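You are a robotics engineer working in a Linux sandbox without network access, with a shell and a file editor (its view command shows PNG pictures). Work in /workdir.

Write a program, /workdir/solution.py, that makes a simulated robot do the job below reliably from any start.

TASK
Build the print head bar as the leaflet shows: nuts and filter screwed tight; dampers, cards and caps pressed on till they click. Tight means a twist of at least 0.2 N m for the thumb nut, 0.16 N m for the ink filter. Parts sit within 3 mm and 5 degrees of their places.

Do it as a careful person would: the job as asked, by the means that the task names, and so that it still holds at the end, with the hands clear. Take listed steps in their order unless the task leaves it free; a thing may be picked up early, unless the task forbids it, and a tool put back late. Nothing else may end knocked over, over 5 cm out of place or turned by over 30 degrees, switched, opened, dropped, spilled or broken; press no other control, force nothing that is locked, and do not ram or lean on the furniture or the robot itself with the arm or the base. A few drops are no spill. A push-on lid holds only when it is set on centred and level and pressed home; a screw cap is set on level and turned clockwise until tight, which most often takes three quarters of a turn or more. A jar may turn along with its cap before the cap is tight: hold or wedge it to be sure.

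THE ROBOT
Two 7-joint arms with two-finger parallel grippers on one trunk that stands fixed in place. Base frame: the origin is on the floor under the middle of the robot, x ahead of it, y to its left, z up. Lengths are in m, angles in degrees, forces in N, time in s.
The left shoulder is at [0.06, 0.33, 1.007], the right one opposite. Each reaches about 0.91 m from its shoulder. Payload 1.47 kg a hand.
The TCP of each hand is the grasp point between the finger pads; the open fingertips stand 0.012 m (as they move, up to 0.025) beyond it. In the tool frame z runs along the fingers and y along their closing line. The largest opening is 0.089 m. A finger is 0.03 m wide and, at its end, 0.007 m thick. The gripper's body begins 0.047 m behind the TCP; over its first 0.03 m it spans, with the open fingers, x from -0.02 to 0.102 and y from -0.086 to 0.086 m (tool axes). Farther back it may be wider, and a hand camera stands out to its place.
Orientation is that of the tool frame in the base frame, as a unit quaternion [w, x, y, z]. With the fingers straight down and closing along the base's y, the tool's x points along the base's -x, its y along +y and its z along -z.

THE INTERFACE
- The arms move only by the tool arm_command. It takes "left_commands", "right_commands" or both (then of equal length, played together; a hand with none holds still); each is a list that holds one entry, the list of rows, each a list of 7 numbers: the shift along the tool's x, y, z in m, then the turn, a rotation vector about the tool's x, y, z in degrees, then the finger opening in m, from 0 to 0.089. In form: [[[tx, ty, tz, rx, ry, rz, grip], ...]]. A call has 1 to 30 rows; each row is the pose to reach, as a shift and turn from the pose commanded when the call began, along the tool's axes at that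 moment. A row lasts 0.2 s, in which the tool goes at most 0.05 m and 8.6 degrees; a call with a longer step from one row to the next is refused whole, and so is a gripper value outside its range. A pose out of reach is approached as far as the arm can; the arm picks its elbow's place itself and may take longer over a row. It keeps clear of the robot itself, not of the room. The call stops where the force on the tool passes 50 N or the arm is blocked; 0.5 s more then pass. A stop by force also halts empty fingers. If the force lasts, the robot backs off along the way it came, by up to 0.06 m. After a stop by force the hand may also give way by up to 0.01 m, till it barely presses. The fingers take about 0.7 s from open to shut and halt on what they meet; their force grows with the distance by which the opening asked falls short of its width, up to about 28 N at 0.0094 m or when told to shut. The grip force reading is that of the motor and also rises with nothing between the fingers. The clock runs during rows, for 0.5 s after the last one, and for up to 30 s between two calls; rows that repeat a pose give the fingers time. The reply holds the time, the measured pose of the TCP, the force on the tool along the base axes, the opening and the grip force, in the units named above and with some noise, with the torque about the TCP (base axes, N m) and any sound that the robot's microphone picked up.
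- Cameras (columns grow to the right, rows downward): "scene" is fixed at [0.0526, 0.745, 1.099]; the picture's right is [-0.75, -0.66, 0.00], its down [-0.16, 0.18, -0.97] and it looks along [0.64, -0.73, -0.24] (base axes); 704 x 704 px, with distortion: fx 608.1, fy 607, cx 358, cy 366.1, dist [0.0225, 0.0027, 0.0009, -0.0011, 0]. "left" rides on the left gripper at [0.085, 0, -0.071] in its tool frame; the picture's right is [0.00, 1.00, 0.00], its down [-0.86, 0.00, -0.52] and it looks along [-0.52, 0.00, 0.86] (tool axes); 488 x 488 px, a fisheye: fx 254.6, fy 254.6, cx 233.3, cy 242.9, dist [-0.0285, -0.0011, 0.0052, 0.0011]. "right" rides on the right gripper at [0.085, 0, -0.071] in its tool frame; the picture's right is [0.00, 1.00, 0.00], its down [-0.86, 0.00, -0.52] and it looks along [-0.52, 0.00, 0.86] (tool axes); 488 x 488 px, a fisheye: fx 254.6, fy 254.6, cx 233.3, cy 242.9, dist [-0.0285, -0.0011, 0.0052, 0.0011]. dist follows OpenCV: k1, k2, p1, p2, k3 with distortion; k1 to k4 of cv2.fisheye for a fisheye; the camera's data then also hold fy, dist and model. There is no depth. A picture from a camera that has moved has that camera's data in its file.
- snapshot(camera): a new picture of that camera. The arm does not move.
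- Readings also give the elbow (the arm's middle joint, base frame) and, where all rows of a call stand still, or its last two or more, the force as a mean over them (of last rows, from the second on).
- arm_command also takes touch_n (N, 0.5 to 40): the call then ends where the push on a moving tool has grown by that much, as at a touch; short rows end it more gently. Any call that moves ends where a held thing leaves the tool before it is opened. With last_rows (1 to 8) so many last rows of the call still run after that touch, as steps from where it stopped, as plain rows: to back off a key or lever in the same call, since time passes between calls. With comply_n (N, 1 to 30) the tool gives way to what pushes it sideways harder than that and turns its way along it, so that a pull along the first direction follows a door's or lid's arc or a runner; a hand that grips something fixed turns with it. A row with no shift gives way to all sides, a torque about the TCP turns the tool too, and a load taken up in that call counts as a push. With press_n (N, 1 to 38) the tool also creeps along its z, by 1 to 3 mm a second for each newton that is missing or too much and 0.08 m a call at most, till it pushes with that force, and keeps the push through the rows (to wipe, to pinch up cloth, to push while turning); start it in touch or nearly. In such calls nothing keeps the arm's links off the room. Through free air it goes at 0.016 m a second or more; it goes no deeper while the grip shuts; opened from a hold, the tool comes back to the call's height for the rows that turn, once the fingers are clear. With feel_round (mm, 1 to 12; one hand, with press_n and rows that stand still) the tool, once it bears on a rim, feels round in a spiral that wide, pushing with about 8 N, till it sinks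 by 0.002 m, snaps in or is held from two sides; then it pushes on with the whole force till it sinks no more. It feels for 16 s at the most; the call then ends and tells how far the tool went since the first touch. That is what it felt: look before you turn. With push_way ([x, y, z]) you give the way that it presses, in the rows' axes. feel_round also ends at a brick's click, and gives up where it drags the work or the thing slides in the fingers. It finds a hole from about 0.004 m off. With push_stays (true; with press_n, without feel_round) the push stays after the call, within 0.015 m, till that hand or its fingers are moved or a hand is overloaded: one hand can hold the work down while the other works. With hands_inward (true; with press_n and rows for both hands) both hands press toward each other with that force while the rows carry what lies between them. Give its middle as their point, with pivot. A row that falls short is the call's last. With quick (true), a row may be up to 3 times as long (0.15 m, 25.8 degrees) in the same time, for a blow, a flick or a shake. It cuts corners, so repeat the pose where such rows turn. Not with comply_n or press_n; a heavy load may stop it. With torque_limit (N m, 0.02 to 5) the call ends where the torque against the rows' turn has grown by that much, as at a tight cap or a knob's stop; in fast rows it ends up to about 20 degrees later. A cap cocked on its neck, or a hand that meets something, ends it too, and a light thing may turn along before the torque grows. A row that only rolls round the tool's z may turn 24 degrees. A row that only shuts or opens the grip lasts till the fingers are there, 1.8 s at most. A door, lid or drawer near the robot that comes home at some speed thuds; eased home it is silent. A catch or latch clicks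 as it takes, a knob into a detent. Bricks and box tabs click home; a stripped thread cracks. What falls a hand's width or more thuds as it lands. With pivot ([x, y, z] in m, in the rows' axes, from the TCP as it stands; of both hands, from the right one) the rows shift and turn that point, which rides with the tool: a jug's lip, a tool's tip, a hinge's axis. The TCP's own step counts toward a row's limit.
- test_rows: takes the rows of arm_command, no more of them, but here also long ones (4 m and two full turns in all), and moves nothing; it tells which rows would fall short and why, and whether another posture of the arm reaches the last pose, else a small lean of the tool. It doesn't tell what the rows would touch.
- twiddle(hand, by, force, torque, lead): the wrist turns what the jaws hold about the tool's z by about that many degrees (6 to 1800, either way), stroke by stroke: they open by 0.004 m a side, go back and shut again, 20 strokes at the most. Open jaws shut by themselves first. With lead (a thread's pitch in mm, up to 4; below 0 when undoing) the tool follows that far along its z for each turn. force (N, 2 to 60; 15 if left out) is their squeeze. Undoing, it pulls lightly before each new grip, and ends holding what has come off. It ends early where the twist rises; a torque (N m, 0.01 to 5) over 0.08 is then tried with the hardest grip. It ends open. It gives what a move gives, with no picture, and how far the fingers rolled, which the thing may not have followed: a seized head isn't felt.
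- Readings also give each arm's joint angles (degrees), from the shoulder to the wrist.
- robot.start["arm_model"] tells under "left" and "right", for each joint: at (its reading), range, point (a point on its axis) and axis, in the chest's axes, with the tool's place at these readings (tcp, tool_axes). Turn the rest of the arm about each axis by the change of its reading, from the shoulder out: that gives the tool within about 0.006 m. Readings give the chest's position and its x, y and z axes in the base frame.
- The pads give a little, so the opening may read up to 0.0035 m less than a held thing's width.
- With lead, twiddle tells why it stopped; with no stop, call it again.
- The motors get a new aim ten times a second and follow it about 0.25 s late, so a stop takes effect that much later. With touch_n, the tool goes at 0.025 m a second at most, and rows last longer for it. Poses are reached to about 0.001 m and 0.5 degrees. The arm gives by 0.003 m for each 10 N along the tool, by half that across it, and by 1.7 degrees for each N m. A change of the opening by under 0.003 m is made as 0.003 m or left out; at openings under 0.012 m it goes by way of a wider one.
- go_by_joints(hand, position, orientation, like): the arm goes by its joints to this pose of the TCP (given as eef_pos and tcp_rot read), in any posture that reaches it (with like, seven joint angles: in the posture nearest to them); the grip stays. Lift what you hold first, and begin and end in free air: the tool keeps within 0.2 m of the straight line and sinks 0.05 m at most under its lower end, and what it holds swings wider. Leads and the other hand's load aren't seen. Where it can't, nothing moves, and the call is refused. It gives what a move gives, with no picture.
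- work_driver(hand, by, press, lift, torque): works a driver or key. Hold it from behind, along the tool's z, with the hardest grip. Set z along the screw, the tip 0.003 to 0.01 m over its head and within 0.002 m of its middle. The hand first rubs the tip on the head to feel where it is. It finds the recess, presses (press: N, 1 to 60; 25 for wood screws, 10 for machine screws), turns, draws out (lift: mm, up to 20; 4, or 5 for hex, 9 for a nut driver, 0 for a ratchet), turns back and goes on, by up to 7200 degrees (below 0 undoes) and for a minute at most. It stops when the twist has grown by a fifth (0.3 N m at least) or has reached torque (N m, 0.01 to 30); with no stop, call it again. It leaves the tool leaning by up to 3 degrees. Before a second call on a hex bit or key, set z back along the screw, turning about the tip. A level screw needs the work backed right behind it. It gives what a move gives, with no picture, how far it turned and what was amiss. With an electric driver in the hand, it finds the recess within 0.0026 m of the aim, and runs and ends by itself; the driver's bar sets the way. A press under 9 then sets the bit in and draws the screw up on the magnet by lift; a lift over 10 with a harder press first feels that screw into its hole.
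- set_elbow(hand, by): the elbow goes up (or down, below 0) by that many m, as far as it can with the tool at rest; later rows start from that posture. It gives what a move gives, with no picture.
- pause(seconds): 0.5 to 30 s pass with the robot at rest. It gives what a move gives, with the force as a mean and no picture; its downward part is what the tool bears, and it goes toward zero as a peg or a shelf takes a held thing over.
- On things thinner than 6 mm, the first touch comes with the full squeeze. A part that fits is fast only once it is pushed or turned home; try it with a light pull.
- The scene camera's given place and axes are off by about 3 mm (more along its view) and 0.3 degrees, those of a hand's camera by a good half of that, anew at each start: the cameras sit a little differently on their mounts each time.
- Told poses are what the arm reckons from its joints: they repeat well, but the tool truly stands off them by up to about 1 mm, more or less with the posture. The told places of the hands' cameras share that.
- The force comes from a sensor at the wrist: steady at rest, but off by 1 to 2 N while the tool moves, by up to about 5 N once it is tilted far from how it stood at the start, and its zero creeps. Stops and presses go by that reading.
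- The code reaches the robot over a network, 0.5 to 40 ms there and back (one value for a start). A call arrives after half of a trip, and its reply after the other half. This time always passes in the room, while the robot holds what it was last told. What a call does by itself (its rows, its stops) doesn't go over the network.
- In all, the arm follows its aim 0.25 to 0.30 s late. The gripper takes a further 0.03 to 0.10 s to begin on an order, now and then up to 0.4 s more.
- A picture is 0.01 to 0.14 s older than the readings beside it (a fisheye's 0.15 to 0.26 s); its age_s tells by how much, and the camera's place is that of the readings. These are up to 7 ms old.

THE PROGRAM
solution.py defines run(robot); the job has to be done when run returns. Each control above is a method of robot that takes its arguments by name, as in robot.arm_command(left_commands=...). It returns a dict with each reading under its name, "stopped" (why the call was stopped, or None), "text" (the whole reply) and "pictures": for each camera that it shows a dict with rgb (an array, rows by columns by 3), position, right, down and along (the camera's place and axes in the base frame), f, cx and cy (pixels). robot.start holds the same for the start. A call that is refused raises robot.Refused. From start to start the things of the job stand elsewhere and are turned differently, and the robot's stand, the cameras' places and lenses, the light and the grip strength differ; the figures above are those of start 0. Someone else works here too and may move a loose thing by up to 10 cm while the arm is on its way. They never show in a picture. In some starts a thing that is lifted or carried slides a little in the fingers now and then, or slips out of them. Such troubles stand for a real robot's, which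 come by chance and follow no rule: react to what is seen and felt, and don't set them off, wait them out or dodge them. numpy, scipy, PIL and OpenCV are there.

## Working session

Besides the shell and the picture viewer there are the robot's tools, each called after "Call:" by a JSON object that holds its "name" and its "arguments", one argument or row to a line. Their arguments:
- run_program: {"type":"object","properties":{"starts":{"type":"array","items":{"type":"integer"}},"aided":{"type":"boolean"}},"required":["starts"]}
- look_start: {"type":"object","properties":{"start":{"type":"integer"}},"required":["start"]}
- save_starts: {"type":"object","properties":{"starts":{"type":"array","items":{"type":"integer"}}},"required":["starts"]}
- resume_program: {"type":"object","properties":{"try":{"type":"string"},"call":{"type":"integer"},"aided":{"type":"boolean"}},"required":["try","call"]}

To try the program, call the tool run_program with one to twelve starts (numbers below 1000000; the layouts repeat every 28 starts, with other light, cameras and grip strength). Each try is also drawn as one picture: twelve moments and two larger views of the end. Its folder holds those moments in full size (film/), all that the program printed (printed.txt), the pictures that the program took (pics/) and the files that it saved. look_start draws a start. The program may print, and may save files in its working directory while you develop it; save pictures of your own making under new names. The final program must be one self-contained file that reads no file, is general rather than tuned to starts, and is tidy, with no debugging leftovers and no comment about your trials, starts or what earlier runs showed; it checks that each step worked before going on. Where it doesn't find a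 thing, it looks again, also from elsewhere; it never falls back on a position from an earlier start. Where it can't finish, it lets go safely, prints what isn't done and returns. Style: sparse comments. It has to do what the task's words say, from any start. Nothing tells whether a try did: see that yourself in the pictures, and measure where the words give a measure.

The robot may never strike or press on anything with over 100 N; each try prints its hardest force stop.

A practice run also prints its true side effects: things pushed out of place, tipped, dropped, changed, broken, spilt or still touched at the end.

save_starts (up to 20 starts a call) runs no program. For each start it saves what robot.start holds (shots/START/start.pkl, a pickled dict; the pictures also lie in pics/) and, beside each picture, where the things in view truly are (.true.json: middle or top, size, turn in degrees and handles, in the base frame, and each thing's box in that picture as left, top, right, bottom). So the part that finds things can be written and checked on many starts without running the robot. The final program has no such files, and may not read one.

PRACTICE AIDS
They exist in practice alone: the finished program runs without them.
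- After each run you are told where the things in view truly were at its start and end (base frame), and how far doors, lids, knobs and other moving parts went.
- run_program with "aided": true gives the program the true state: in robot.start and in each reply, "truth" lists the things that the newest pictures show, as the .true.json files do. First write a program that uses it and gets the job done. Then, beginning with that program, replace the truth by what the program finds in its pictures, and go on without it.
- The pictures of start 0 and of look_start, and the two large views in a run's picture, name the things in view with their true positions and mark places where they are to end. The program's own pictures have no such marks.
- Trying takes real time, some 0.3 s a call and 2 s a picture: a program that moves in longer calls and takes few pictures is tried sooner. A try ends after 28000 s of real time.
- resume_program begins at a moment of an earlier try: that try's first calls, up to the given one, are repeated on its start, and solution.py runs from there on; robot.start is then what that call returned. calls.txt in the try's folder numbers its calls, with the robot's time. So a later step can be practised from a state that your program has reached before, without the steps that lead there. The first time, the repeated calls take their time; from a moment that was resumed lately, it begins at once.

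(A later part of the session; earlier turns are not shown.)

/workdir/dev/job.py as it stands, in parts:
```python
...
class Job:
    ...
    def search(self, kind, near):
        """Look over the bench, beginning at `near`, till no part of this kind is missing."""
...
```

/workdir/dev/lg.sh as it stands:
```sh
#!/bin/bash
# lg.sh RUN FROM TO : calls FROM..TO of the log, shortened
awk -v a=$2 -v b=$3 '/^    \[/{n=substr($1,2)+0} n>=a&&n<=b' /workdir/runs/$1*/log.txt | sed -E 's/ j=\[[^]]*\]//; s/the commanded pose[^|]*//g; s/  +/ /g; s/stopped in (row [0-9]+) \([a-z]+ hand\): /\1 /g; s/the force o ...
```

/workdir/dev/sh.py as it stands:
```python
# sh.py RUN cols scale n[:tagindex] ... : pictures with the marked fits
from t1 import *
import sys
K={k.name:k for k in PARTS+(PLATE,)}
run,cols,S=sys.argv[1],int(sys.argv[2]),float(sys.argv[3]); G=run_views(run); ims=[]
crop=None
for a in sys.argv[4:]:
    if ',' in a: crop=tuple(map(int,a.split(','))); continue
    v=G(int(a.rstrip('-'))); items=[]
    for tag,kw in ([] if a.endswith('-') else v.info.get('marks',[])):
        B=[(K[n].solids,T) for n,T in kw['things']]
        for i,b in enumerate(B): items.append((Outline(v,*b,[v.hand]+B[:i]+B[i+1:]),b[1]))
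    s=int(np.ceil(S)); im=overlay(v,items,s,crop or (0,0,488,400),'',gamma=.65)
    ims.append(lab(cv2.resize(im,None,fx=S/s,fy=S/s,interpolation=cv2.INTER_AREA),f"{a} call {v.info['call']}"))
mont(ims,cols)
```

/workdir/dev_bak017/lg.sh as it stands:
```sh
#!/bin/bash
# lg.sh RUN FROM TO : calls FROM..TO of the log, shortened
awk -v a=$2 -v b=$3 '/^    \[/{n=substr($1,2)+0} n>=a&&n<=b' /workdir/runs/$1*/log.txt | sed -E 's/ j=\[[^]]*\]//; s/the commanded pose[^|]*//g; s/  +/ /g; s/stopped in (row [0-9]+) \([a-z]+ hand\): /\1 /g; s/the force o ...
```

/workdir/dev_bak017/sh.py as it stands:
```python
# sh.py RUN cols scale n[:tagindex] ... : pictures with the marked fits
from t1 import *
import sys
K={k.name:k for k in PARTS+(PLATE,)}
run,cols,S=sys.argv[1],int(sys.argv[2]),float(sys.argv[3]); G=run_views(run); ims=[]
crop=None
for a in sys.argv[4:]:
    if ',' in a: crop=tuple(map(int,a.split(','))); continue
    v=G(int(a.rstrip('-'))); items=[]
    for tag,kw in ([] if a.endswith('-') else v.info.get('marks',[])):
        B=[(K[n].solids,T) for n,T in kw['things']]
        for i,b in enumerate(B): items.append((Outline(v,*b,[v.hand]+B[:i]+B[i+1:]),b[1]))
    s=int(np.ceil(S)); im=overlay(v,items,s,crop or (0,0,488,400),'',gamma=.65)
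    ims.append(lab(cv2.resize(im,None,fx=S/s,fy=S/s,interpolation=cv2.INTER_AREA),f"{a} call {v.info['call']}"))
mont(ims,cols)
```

Call:
{"name": "run_program", "arguments": {
  "starts": [7,12,4,11]
}}

```text
start 7: the program ran to its end; ended at 226 s after 137 calls; force stops 0; side effects: none; picture: runs/018_start7/film.png
truly, at the start (base frame, m): print head middle [0.744, 0.38, 0.768], turned -82.0 degrees; print head middle [0.754, 0.315, 0.768], turned -82.0 degrees; print head middle [0.763, 0.25, 0.768], turned -82.0 degrees; print head middle [0.773, 0.184, 0.768], turned -82.0 degrees; clamp bridge middle [0.561, -0.056, 0.757], turned -103.0 degrees; ink heater middle [0.581, -0.289, 0.768], turned -90.0 degrees; level sensor middle [0.581, -0.345, 0.766], turned -90.0 degrees; ink damper middle [0.609, 0.372, 0.752], turned -72.0 degrees; ink damper middle [0.689, 0.242, 0.752], turned -105.0 degrees; ink damper middle [0.573, 0.253, 0.752], turned -108.0 degrees; ink damper middle [0.545, 0.215, 0.752], turned -113.0 degrees; thumb nut middle [0.533, 0.304, 0.755], turned -119.0 degrees; thumb nut middle [0.587, 0.171, 0.755], turned -126.0 degrees; driver card middle [0.77, -0.211, 0.77], turned -90.0 degrees; driver card middle [0.77, -0.259, 0.77], turned -90.0 degrees; driver card middle [0.771, -0.307, 0.77], turned -90.0 degrees
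truly, at the end (base frame, m): print head middle [0.744, 0.38, 0.768], turned -82.0 degrees; print head middle [0.754, 0.315, 0.768], turned -82.0 degrees; print head middle [0.763, 0.25, 0.768], turned -82.0 degrees; print head middle [0.773, 0.184, 0.768], turned -82.0 degrees; clamp bridge middle [0.561, -0.056, 0.757], turned -103.0 degrees; ink heater middle [0.581, -0.289, 0.768], turned -90.0 degrees; level sensor middle [0.581, -0.345, 0.766], turned -90.0 degrees; ink damper middle [0.609, 0.372, 0.752], turned -72.0 degrees; ink damper middle [0.689, 0.242, 0.752], turned -105.0 degrees; ink damper middle [0.573, 0.253, 0.752], turned -108.0 degrees; ink damper middle [0.545, 0.215, 0.752], turned -113.0 degrees; thumb nut middle [0.533, 0.304, 0.755], turned -119.0 degrees; thumb nut middle [0.587, 0.171, 0.755], turned -126.0 degrees; driver card middle [0.743, 0.066, 0.795], turned -90.0 degrees; driver card middle [0.743, 0.022, 0.795], turned -90.0 degrees; driver card middle [0.743, -0.022, 0.795], turned -90.0 degrees
unfilled [0, 1, 2, 3, 4, 5, 6, 7, 8, 9, 10, 15, 16, 17, 18, 19]

start 12: the program ran to its end; ended at 280 s after 174 calls; force stops 0; side effects: none; picture: runs/018_start12/film.png
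truly, at the start (base frame, m): print head middle [0.7, 0.394, 0.768], turned -88.0 degrees; print head middle [0.702, 0.328, 0.768], turned -88.0 degrees; print head middle [0.705, 0.262, 0.768], turned -88.0 degrees; print head middle [0.707, 0.196, 0.768], turned -88.0 degrees; clamp bridge middle [0.558, 0.094, 0.757], turned -100.0 degrees; ink heater middle [0.543, -0.27, 0.768], turned -97.0 degrees; level sensor middle [0.537, -0.325, 0.766], turned -97.0 degrees; ink damper middle [0.611, 0.426, 0.752], turned -108.0 degrees; ink damper middle [0.638, 0.372, 0.752], turned -87.0 degrees; ink damper middle [0.643, 0.171, 0.752], turned -77.0 degrees; ink damper middle [0.615, 0.208, 0.752], turned -94.0 degrees; thumb nut middle [0.591, 0.337, 0.755], turned -75.0 degrees; thumb nut middle [0.564, 0.283, 0.755], turned -66.0 degrees; driver card middle [0.714, -0.233, 0.77], turned -93.0 degrees; driver card middle [0.712, -0.281, 0.77], turned -93.0 degrees; driver card middle [0.709, -0.329, 0.77], turned -93.0 degrees
truly, at the end (base frame, m): print head middle [0.7, 0.394, 0.768], turned -88.0 degrees; print head middle [0.702, 0.328, 0.768], turned -88.0 degrees; print head middle [0.705, 0.262, 0.768], turned -88.0 degrees; print head middle [0.707, 0.196, 0.768], turned -88.0 degrees; clamp bridge middle [0.558, 0.094, 0.757], turned -100.0 degrees; ink heater middle [0.543, -0.27, 0.768], turned -97.0 degrees; level sensor middle [0.537, -0.325, 0.766], turned -97.0 degrees; ink damper middle [0.611, 0.426, 0.752], turned -108.0 degrees; ink damper middle [0.638, 0.372, 0.752], turned -87.0 degrees; ink damper middle [0.643, 0.171, 0.752], turned -77.0 degrees; ink damper middle [0.615, 0.208, 0.752], turned -94.0 degrees; thumb nut middle [0.591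, 0.337, 0.755], turned -75.0 degrees; thumb nut middle [0.564, 0.283, 0.755], turned -66.0 degrees; driver card middle [0.743, 0.066, 0.795], turned -90.0 degrees; driver card middle [0.743, 0.022, 0.795], turned -90.0 degrees; driver card middle [0.743, -0.022, 0.795], turned -90.0 degrees
unfilled [0, 1, 2, 3, 4, 5, 6, 7, 8, 9, 10, 15, 16, 17, 18, 19]

start 4: the program ran to its end; ended at 486 s after 315 calls; force stops 0; side effects: none; picture: runs/018_start4/film.png
truly, at the start (base frame, m): print head middle [0.773, 0.398, 0.768], turned -98.0 degrees; print head middle [0.764, 0.332, 0.768], turned -98.0 degrees; print head middle [0.755, 0.267, 0.768], turned -98.0 degrees; print head middle [0.746, 0.202, 0.768], turned -98.0 degrees; clamp bridge middle [0.558, 0.092, 0.757], turned -82.0 degrees; ink heater middle [0.557, -0.23, 0.768], turned -114.0 degrees; level sensor middle [0.535, -0.282, 0.766], turned -114.0 degrees; ink damper middle [0.595, 0.376, 0.752], turned -68.0 degrees; ink damper middle [0.529, 0.258, 0.752], turned -70.0 degrees; ink damper middle [0.679, 0.275, 0.752], turned -85.0 degrees; ink damper middle [0.654, 0.201, 0.752], turned -113.0 degrees; thumb nut middle [0.534, 0.363, 0.755], turned -103.0 degrees; thumb nut middle [0.551, 0.306, 0.755], turned -115.0 degrees; driver card middle [0.808, -0.253, 0.77], turned -109.0 degrees; driver card middle [0.792, -0.298, 0.77], turned -109.0 degrees; driver card middle [0.776, -0.343, 0.77], turned -109.0 degrees
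truly, at the end (base frame, m): print head middle [0.773, 0.398, 0.768], turned -98.0 degrees; print head middle [0.764, 0.332, 0.768], turned -98.0 degrees; print head middle [0.755, 0.267, 0.768], turned -98.0 degrees; print head middle [0.746, 0.202, 0.768], turned -98.0 degrees; clamp bridge middle [0.558, 0.092, 0.757], turned -82.0 degrees; ink heater middle [0.557, -0.23, 0.768], turned -114.0 degrees; level sensor middle [0.535, -0.282, 0.766], turned -114.0 degrees; ink damper middle [0.595, 0.376, 0.752], turned -68.0 degrees; ink damper middle [0.529, 0.258, 0.752], turned -70.0 degrees; ink damper middle [0.679, 0.275, 0.752], turned -85.0 degrees; ink damper middle [0.654, 0.201, 0.752], turned -113.0 degrees; thumb nut middle [0.534, 0.363, 0.755], turned -103.0 degrees; thumb nut middle [0.551, 0.306, 0.755], turned -115.0 degrees; driver card middle [0.743, 0.066, 0.795], turned 90.0 degrees; driver card middle [0.743, 0.022, 0.795], turned -90.0 degrees; driver card middle [0.743, -0.022, 0.795], turned -90.0 degrees
unfilled [0, 1, 2, 3, 4, 5, 6, 7, 8, 9, 10, 15, 16, 17, 18, 19]

start 11: the program ran to its end; ended at 233 s after 139 calls; force stops 0; side effects: none; picture: runs/018_start11/film.png
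truly, at the start (base frame, m): print head middle [0.715, 0.437, 0.768], turned -83.0 degrees; print head middle [0.723, 0.371, 0.768], turned -83.0 degrees; print head middle [0.731, 0.306, 0.768], turned -83.0 degrees; print head middle [0.739, 0.24, 0.768], turned -83.0 degrees; clamp bridge middle [0.539, 0.09, 0.757], turned -80.0 degrees; ink heater middle [0.53, -0.277, 0.768], turned -71.0 degrees; level sensor middle [0.548, -0.33, 0.766], turned -71.0 degrees; ink damper middle [0.558, 0.402, 0.752], turned -126.0 degrees; ink damper middle [0.636, 0.334, 0.752], turned -111.0 degrees; ink damper middle [0.628, 0.162, 0.752], turned -59.0 degrees; ink damper middle [0.661, 0.202, 0.752], turned -71.0 degrees; thumb nut middle [0.567, 0.342, 0.755], turned -75.0 degrees; thumb nut middle [0.568, 0.271, 0.755], turned -94.0 degrees; driver card middle [0.804, -0.245, 0.77], turned -101.0 degrees; driver card middle [0.794, -0.292, 0.77], turned -101.0 degrees; driver card middle [0.785, -0.34, 0.77], turned -101.0 degrees
truly, at the end (base frame, m): print head middle [0.715, 0.437, 0.768], turned -83.0 degrees; print head middle [0.723, 0.371, 0.768], turned -83.0 degrees; print head middle [0.731, 0.306, 0.768], turned -83.0 degrees; print head middle [0.739, 0.24, 0.768], turned -83.0 degrees; clamp bridge middle [0.539, 0.09, 0.757], turned -80.0 degrees; ink heater middle [0.53, -0.277, 0.768], turned -71.0 degrees; level sensor middle [0.548, -0.33, 0.766], turned -71.0 degrees; ink damper middle [0.558, 0.402, 0.752], turned -126.0 degrees; ink damper middle [0.636, 0.334, 0.752], turned -111.0 degrees; ink damper middle [0.628, 0.162, 0.752], turned -59.0 degrees; ink damper middle [0.661, 0.202, 0.752], turned -71.0 degrees; thumb nut middle [0.567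, 0.342, 0.755], turned -75.0 degrees; thumb nut middle [0.568, 0.271, 0.755], turned -94.0 degrees; driver card middle [0.743, 0.066, 0.795], turned -91.0 degrees; driver card middle [0.743, 0.022, 0.795], turned -90.0 degrees; driver card middle [0.744, -0.022, 0.795], turned -90.0 degrees
unfilled [0, 1, 2, 3, 4, 5, 6, 7, 8, 9, 10, 15, 16, 17, 18, 19]
```

```bash
cd /workdir/dev; python3 sm.py 018; grep -h "^seated" ../runs/018*/log.txt | head -16
```

```text
# 018_start11
11 card c25 P3.33/30/6 6.5 snap14N r=-2.1
12 card c53 P7.06/30/6 6.3 snap14N r=-1.9
13 card c82 P7.26/30/6 5.8 snap15N r=-2.0
14 card c111 P4.85/30/6 6.1 snap13N r=-1.9
# 018_start12
11 card c25 P3.06/30/6 10.0 9.7 9.9 8.3 snap13N r=2.2
12 card c58 P6.71/30/6 10.2 11.6 9.9 9.6 11.1 10.1 11.2 11.6 11.1 {inspect [-2.68 -0.39 -4.32] [0.8 5.  0.5] 0.4 [0.69 0.34]} 6.7 snap13N r=-1.1
13 card c118 P6.85/30/6 5.7 snap14N r=-1.2
14 card c146 P4.85/30/6 6.3 snap13N r=-2.5
# 018_start4
11 card c25 P3.35/30/6 6.6 NOSNAP23N 6.2 NOSNAP24N 5.5 NOSNAP22N -4.1 NOSNAP18N -4.0 NOSNAP20N -3.3 NOSNAP19N -3.5 NOSNAP20N -3.3 NOSNAP20N -3.5 NOSNAP18N {inspect [-24.02  -0.77  16.21] [-2.  56.5 -2.1] 0.6 [0.87 0.48]} [the driver card does not go in c172]
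11 card c172 {study driver card at 0.526,-0.090 pics 15: [499. -90. 746.] [ 1.    0.02 -0.03] q0.89 [0.93 0.92]} {pinch 0.25 0.036 second True [505.  -90.1 764.1] yaw -179.0 tilt 1.6 1} {refused it found no way there; nothing moved} {refused it found no way th
12 card c231 P6.92/30/6 6.3 snap12N r=-1.9
13 card c259 P7.17/30/6 6.7 snap12N r=-1.3
14 card c287 P4.85/30/6 6.4 snap14N r=-0.5
# 018_start7
11 card c25 P3.05/30/6 6.2 snap13N r=-2.3
12 card c53 P6.78/30/6 5.2 snap13N r=-2.7
13 card c81 P7.01/30/6 5.9 snap14N r=-2.0
14 card c109 P4.85/30/6 5.0 snap14N r=-2.4
seated [ 0.07 -0.01 -0.02] [0. 0. 0.] 0.48 0.92
seated [ 0.59 -0.13 -0.44] [ 0.  0. -0.] 0.81 0.93
seated [ 0.01 -0.    0.02] [ 0. -0.  0.] 0.45 0.92
seated [ 0.78  0.03 -0.55] [-0.  0. -0.] 0.82 0.87
seated [ 0.2   0.05 -0.06] [-0.  0.  0.] 0.88 0.87
seated [-0.02  0.07 -0.01] [-0. -0. -0.] 0.37 0.94
seated [-0.01  0.    0.02] [ 0. -0.  0.] 0.76 0.91
seated [ 0.42 -0.03 -0.26] [0. 0. 0.] 0.85 0.91
seated [-0.37 -0.07  0.32] [ 0. -0.  0.] 0.9 0.91
seated [ 0.25  0.02 -0.15] [-0.  0. -0.] 0.75 0.83
seated [ 1.12  0.03 -0.76] [-0.  0. -0.] 0.78 0.93
seated [ 1.15 -0.03 -0.78] [ 0.  0. -0.] 0.84 0.92
seated [ 0.14 -0.   -0.1 ] [-0.  0. -0.] 0.71 0.88
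seated [0.01 0.   0.  ] [ 0. -0.  0.] 0.87 0.89
seated [ 0.4  -0.04 -0.25] [0. 0. 0.] 0.89 0.89
seated [ 0.29 -0.02 -0.18] [0. 0. 0.] 0.28 0.92
```

```bash
cd /workdir/dev; ./lg.sh 018_start4 33 62 130; grep "^!" ../runs/018_start4/log.txt | cut -c1-200;  ./lg.sh 018_start4 186 231 0 >/dev/null; awk '/^    \[/{n=substr($1,2)+0} n>=188&&n<=215' ../runs/018_start4/log.txt | cut -c1-190 | sed -E 's/ M=\[[^]]*\]//; s/  +/ /g'
```

```text
 [33] t=76.9 r p=[ 790.9 -248.5 813.2] F=[-0.1 -0.2 -0.4] M=[0.02, -0.04, 0.01] w=36.1 g=27.4 
 [34] t=78.0 r p=[ 790.5 -248.4 855.3] F=[ 0.1 0. -0.4] M=[0.01, -0.01, 0.0] w=36.1 g=28.1 
 [35] t=81.5 r p=[726.3 66.4 853.6] F=[ 0. -0.1 0.1] M=[0.02, 0.02, 0.01] w=36.1 g=27.9 
 [36] t=82.9 r p=[725.1 64.5 843.1] F=[0.1 0.1 0.1] M=[0.0, 0.03, 0.0] w=36.1 g=27.7 
 [37] picture 12
plate [ 0.49 0.16 -0.37] [ 0. -0. 0.] 0.83
 STATE 37
 [38] t=83.7 r p=[725.1 65.5 843. ] F=[ 0.1 -0.1 0.2] M=[0.01, 0.05, 0.0] w=36.1 g=27.3 
 [39] t=85.0 r p=[726.2 65.6 830.3] F=[0. 0. 0.] M=[0.02, 0.01, 0.01] w=36.1 g=28.3 
 [40] t=86.0 r p=[724.9 65.5 829.8] F=[-0.1 0. -0.1] M=[0.0, 0.0, 0.0] w=36.1 g=27.2 
 [41] t=88.4 r p=[725.4 66.3 825.4] F=[-0.2 -0.4 1.2] M=[0.02, -0.02, 0.01] w=36.1 g=27.4 row 9 TOUCH; 
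hop 0.0 0.0 height 6.6 at [0.2 1.2]
 [42] t=89.5 r p=[725.3 66.1 825.3] F=[-1. 0. 3.9] M=[0.07, -0.01, 0.01] w=36.1 g=27.3 
 [43] t=90.7 r p=[725.3 66.2 825.3] F=[-0.9 -0.4 6.4] M=[0.09, -0.1, 0.01] w=36.1 g=27.9 
 [44] t=91.8 r p=[725.2 66.2 825.3] F=[-3.2 -1.6 9.7] M=[0.03, -0.06, -0.02] w=36.1 g=27.9 
 [45] t=93.0 r p=[725. 66.2 825.1] F=[-2.5 -0.8 11.7] M=[0.01, -0.12, -0.03] w=36.1 g=28.0 
 [46] t=94.1 r p=[725.2 66.2 825.1] F=[-3.9 -1.8 14.6] M=[0.01, -0.13, -0.04] w=36.1 g=27.6 
 [47] t=95.3 r p=[725.3 66.1 824.9] F=[-3.6 -2.4 17.3] M=[0.01, -0.16, -0.05] w=36.1 g=28.3 
 [48] t=96.4 r p=[725.7 66.2 824.6] F=[-3.4 -2. 19.6] M=[0.0, -0.25, -0.08] w=36.1 g=28.1 
 [49] t=97.5 r p=[725.9 66.1 824.5] F=[-2.3 -2.1 21.3] M=[0.04, -0.3, -0.07] w=36.1 g=28.2 
 [50] t=98.7 r p=[726.1 66. 824.2] F=[-0.9 -1.6 23.3] M=[0.06, -0.39, -0.07] w=36.1 g=28.7 
pressed False [-1. -1.7 23.2] [ 0.7 -0.4 -1.2]
 [51] t=100.2 r p=[726.6 65.6 824.9] F=[0.7 0.4 2.4] M=[0.09, -0.1, 0.03] w=36.1 g=28.0 
 [52] t=101.4 r p=[724.3 64.6 828.4] F=[-0.2 -0.2 -0.2] M=[0.04, -0.02, 0.0] w=36.1 g=27.4 
 [53] t=103.9 r p=[724.8 66.3 825. ] F=[-0.3 -0.3 0.6] M=[0.04, -0.03, 0.01] w=36.1 g=27.3 row 10 TOUCH; 
hop -1.3 0.0 height 6.2 at [-0.5 0.7]
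 [54] t=105.0 r p=[723.9 65.4 825.2] F=[ 0.1 -0.8 3.6] M=[-0.01, -0.08, 0.01] w=36.1 g=28.1 
 [55] t=106.2 r p=[723.9 65.5 825.1] F=[-1.5 -1.5 6.7] M=[-0.13, -0.04, -0.03] w=36.1 g=28.0 
 [56] t=107.3 r p=[723.9 65.4 825.1] F=[-2.5 -1.2 9.7] M=[-0.13, -0.06, -0.04] w=36.1 g=27.7 
 [57] t=108.5 r p=[723.8 65.5 825. ] F=[-2.4 -1.5 12.3] M=[-0.21, -0.13, -0.05] w=36.1 g=27.8 
 [58] t=109.6 r p=[724.1 65.5 824.8] F=[-2.9 -1.3 14.7] M=[-0.2, -0.17, -0.04] w=36.1 g=27.9 
 [59] t=110.7 r p=[724.6 65.5 824.6] F=[-2.4 -2.3 17.4] M=[-0.16, -0.17, -0.03] w=36.1 g=27.6 
 [60] t=111.9 r p=[724.7 65.5 824.4] F=[-0.2 -1.3 19.2] M=[-0.17, -0.33, -0.03] w=36.1 g=28.2 
 [61] t=113.0 r p=[724.9 65.5 824.3] F=[-1.4 -2. 21.4] M=[-0.18, -0.32, -0.03] w=36.1 g=28.1 
 [62] t=114.2 r p=[725.7 65.8 823.8] F=[-0.4 -2.5 23.6] M=[-0.15, -0.36, -0.06] w=36.1 g=27.8 
pressed False [-0.5 -2.6 23.5] [ 0.9 -0.5 -1.2]
! inspect [-24.02  -0.77  16.21] [-2.  56.5 -2.1] 0.6 [0.87 0.48]
! study driver card at 0.526,-0.090 pics 15: [499. -90. 746.] [ 1.    0.02 -0.03] q0.89 [0.93 0.92]
! pinch 0.25 0.036 second True [505.  -90.1 764.1] yaw -179.0 tilt 1.6 1
! refused it found no way there; nothing moved
! refused it found no way there; nothing moved
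! inspect [2.46 1.95 0.79] [ 1.9 -0.4 -4.5] 0.21 [0.47 0.19]
 [188] t=300.8 r p=[505.2 -90.5 764.5] F=[0. 0.5 0.3] w=36.1 g=27.8 j=[ 21 26 7 119 -5 37 30] 
 [189] t=302.5 r p=[505.3 -90.9 783.9] F=[ 0. 0.5 -0.2] w=36.1 g=28.4 j=[ 21 24 7 118 -4 40 30] 
 [190] t=304.9 r p=[504.6 -90.6 950.4] F=[ 0.1 0.3 -0.3] w=36.1 g=27.9 j=[ 20 9 9 109 -1 64 28] 
 [191] t=306.0 r p=[505.1 -91.3 949.5] F=[-0.1 0.5 -0.1] w=36.1 g=27.8 j=[ 40 2 -10 120 -6 49 34] 
 [192] t=309.1 l p=[539.4 133.4 931.4] F=[-0.2 -0.9 -0.2] w=19.8 g=0.0 j=[-76 70 86 137 -21 19 -93] 
! refused it found no way there; nothing moved
 [194] t=310.1 l p=[532.5 133.3 926.2] F=[ 0.1 -0.7 -0.5] w=19.8 g=0.0 j=[ -78 74 81 144 -32 4 -106] 
! refused it found no way there; nothing moved
 [196] t=311.4 l p=[548.3 133.1 933.9] F=[-0.5 -1.3 0.3] w=19.8 g=0.2 j=[-70 62 85 126 -4 34 -87] 
 [197] t=315.5 r p=[ 552.4 -141.1 891.1] F=[0.2 0.7 0.2] w=36.1 g=27.8 j=[-68 62 79 126 0 32 -95] 
 [198] t=317.2 r p=[550.4 -51.6 891.1] F=[0.4 0.5 0.3] w=36.1 g=27.9 j=[-55 62 77 125 1 22 -90] 
 [199] t=318.9 l p=[547.2 43.4 933.8] F=[-0.6 -0.9 0.1] w=52.4 g=0.1 j=[-57 60 82 125 -3 24 -83] 
 [200] picture 18
 [201] picture 19
 [202] t=323.3 l p=[547.8 -1.2 908.1] F=[-0.7 -1. -0.1] w=52.4 g=0.0 j=[-48 62 78 123 -4 18 -82] 
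 [203] picture 20
 [204] t=324.3 l p=[547.7 -1.2 908.3] F=[-0.4 -0.6 -0.1] w=36.1 g=28.2 j=[-48 62 78 123 -4 18 -82] 
 [205] t=325.3 r p=[550.2 -52.1 891. ] F=[0.2 0.6 0.5] w=45.6 g=0.1 j=[-55 62 77 125 1 22 -90] 
 [206] t=329.0 r p=[ 548.7 -184.9 915.7] F=[0.3 0.9 0.6] w=45.6 g=0.1 j=[-75 61 82 125 0 40 -94] 
 [207] t=331.8 r p=[ 579.3 -400.4 960.2] F=[ 0. 0.6 -0.1] w=45.6 g=0.1 j=[-10 1 2 122 4 42 -11] 
 [208] t=333.1 l p=[547.3 -1.1 949.6] F=[-0.8 -1.2 -0.2] w=36.1 g=28.0 j=[-50 59 82 122 -2 21 -79] 
 [209] t=336.4 l p=[547.8 -1.8 949.5] F=[ 0.1 0.2 -0.3] w=36.1 g=28.3 j=[ 46 18 -11 99 -3 55 37] 
 [210] t=338.3 l p=[550.7 0.1 880. ] F=[-0.1 0. -0.1] w=36.1 g=27.8 j=[ 46 28 -14 94 8 58 74] 
 [211] t=342.3 r p=[ 555.1 -106. 847.2] F=[0.3 0.5 0.7] w=19.8 g=0.1 j=[ -1 25 8 117 68 57 -132] 
 [212] picture 21
 [213] picture 22
 [214] t=346.3 r p=[ 578.3 -400.9 959.3] F=[0.2 0.7 0.1] w=19.8 g=0.1 j=[ -6 1 -2 122 4 42 -11] 
! inspect [2.46 1.95 0.79] [ 1.9 -0.4 -4.5] 0.21 [0.47 0.19]
 [215] t=349.6 l p=[726. 66.2 857.8] F=[ 0.8 0.8 -0.7] w=36.1 g=28.0 j=[ 35 40 -14 91 -10 23 34] cut: invalid decreasing range
Try 'cut --help' for more information.
```

```bash
cd /workdir/dev; cat > pr.py <<'E'
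# pr.py RUN kind: force and sinking in each press
import sys,glob,re,numpy as np
for d in sorted(glob.glob(f'/workdir/runs/{sys.argv[1]}*')):
    seq=None
    for l in open(d+'/log.txt'):
        if l.startswith('===='): name=l
        m=re.search(r' p=\[([^]]*)\] F=\[([^]]*)\]',l)
        if m:
            p,F=np.array(m[1].split(),float),np.array(m[2].split(),float)
            if seq is not None: seq.append(f'{F[2]:.0f}:{z0-p[2]:.1f}')
        if l.startswith('hop'): seq=[]; z0=p[2]; hop=' '.join(l.split()[4:])
        if l.startswith('pressed') and sys.argv[2] in name: print(d[-7:],hop,l.split()[1],' '.join(seq)); seq=None
E
python3 pr.py 018 card | grep -v "^_start4 -"; python3 sh.py 018_start4 4 1 13 14 15 16 17 18 19 20 21 22
```

```text
start11 6.5 at [-0.2 0.9] True 4:0.0 5:1.6 7:2.0 10:2.6 11:3.5 12:3.9 15:4.9 13:8.7
start11 6.3 at [-0.1 0.3] True 3:0.1 6:0.4 8:0.5 8:2.8 11:3.3 13:3.8 15:4.5 13:8.7
start11 5.8 at [-0.2 0.5] True 3:0.0 5:0.6 8:1.1 9:2.3 12:2.8 15:3.5 17:3.8 15:8.2
start11 6.1 at [-0.6 0.1] True 4:0.3 8:0.4 8:2.0 9:2.9 12:3.5 14:4.1 12:8.3
start12 8.3 at [ 0.6 -0.5] True 4:0.0 7:0.2 10:0.6 11:1.8 13:2.2 15:2.7 13:6.6
start12 6.7 at [-0.4 0.4] True 3:0.5 5:1.2 8:1.6 11:1.9 12:3.1 14:3.7 13:7.9
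start12 5.7 at [0.3 0.1] True 4:0.0 8:0.8 9:1.1 12:2.0 15:2.9 16:3.3 14:7.1
start12 6.3 at [-0.1 -0.7] True 3:1.4 5:2.2 8:2.7 10:3.2 12:4.3 14:4.8 13:9.2
_start4 6.6 at [0.2 1.2] False 4:0.1 6:0.1 10:0.1 12:0.3 15:0.3 17:0.5 20:0.8 21:0.9 23:1.2
_start4 6.2 at [-0.5 0.7] False 4:-0.2 7:-0.1 10:-0.1 12:0.0 15:0.2 17:0.4 19:0.6 21:0.7 24:1.2
_start4 5.5 at [1.4 0.3] False 4:0.0 7:0.2 10:0.2 12:0.3 15:0.4 17:0.8 18:1.0 21:1.5 22:2.0
_start4 5.0 at [ 0.3 -0.4] True 3:0.0 6:0.3 8:0.9 10:2.0 14:2.9 11:7.0
_start4 6.3 at [-0.4 0.6] True 4:0.3 7:0.6 8:0.9 10:3.1 12:3.5 15:3.8 12:8.5
_start4 6.7 at [0.4 0.6] True 3:0.1 7:0.2 10:0.7 9:3.0 12:3.5 14:4.0 12:8.6
_start4 6.4 at [0.3 0.1] True 3:0.1 7:0.6 9:1.0 10:1.9 14:2.6 16:3.1 14:7.5
_start7 6.2 at [-0.5 0.4] True 4:0.1 6:0.5 8:0.7 11:1.0 10:3.8 13:4.3 15:4.7 13:9.0
_start7 5.2 at [0.4 0.4] True 3:0.4 6:1.3 8:1.7 10:2.9 12:3.4 14:3.7 12:8.2
_start7 5.9 at [-0.5 0.6] True 3:0.5 5:1.1 8:1.5 10:2.8 13:3.4 15:3.9 13:8.2
_start7 5.0 at [-0.3 0.3] True 4:0.1 7:0.7 9:1.2 11:2.4 13:3.3 15:3.5 14:7.6
```

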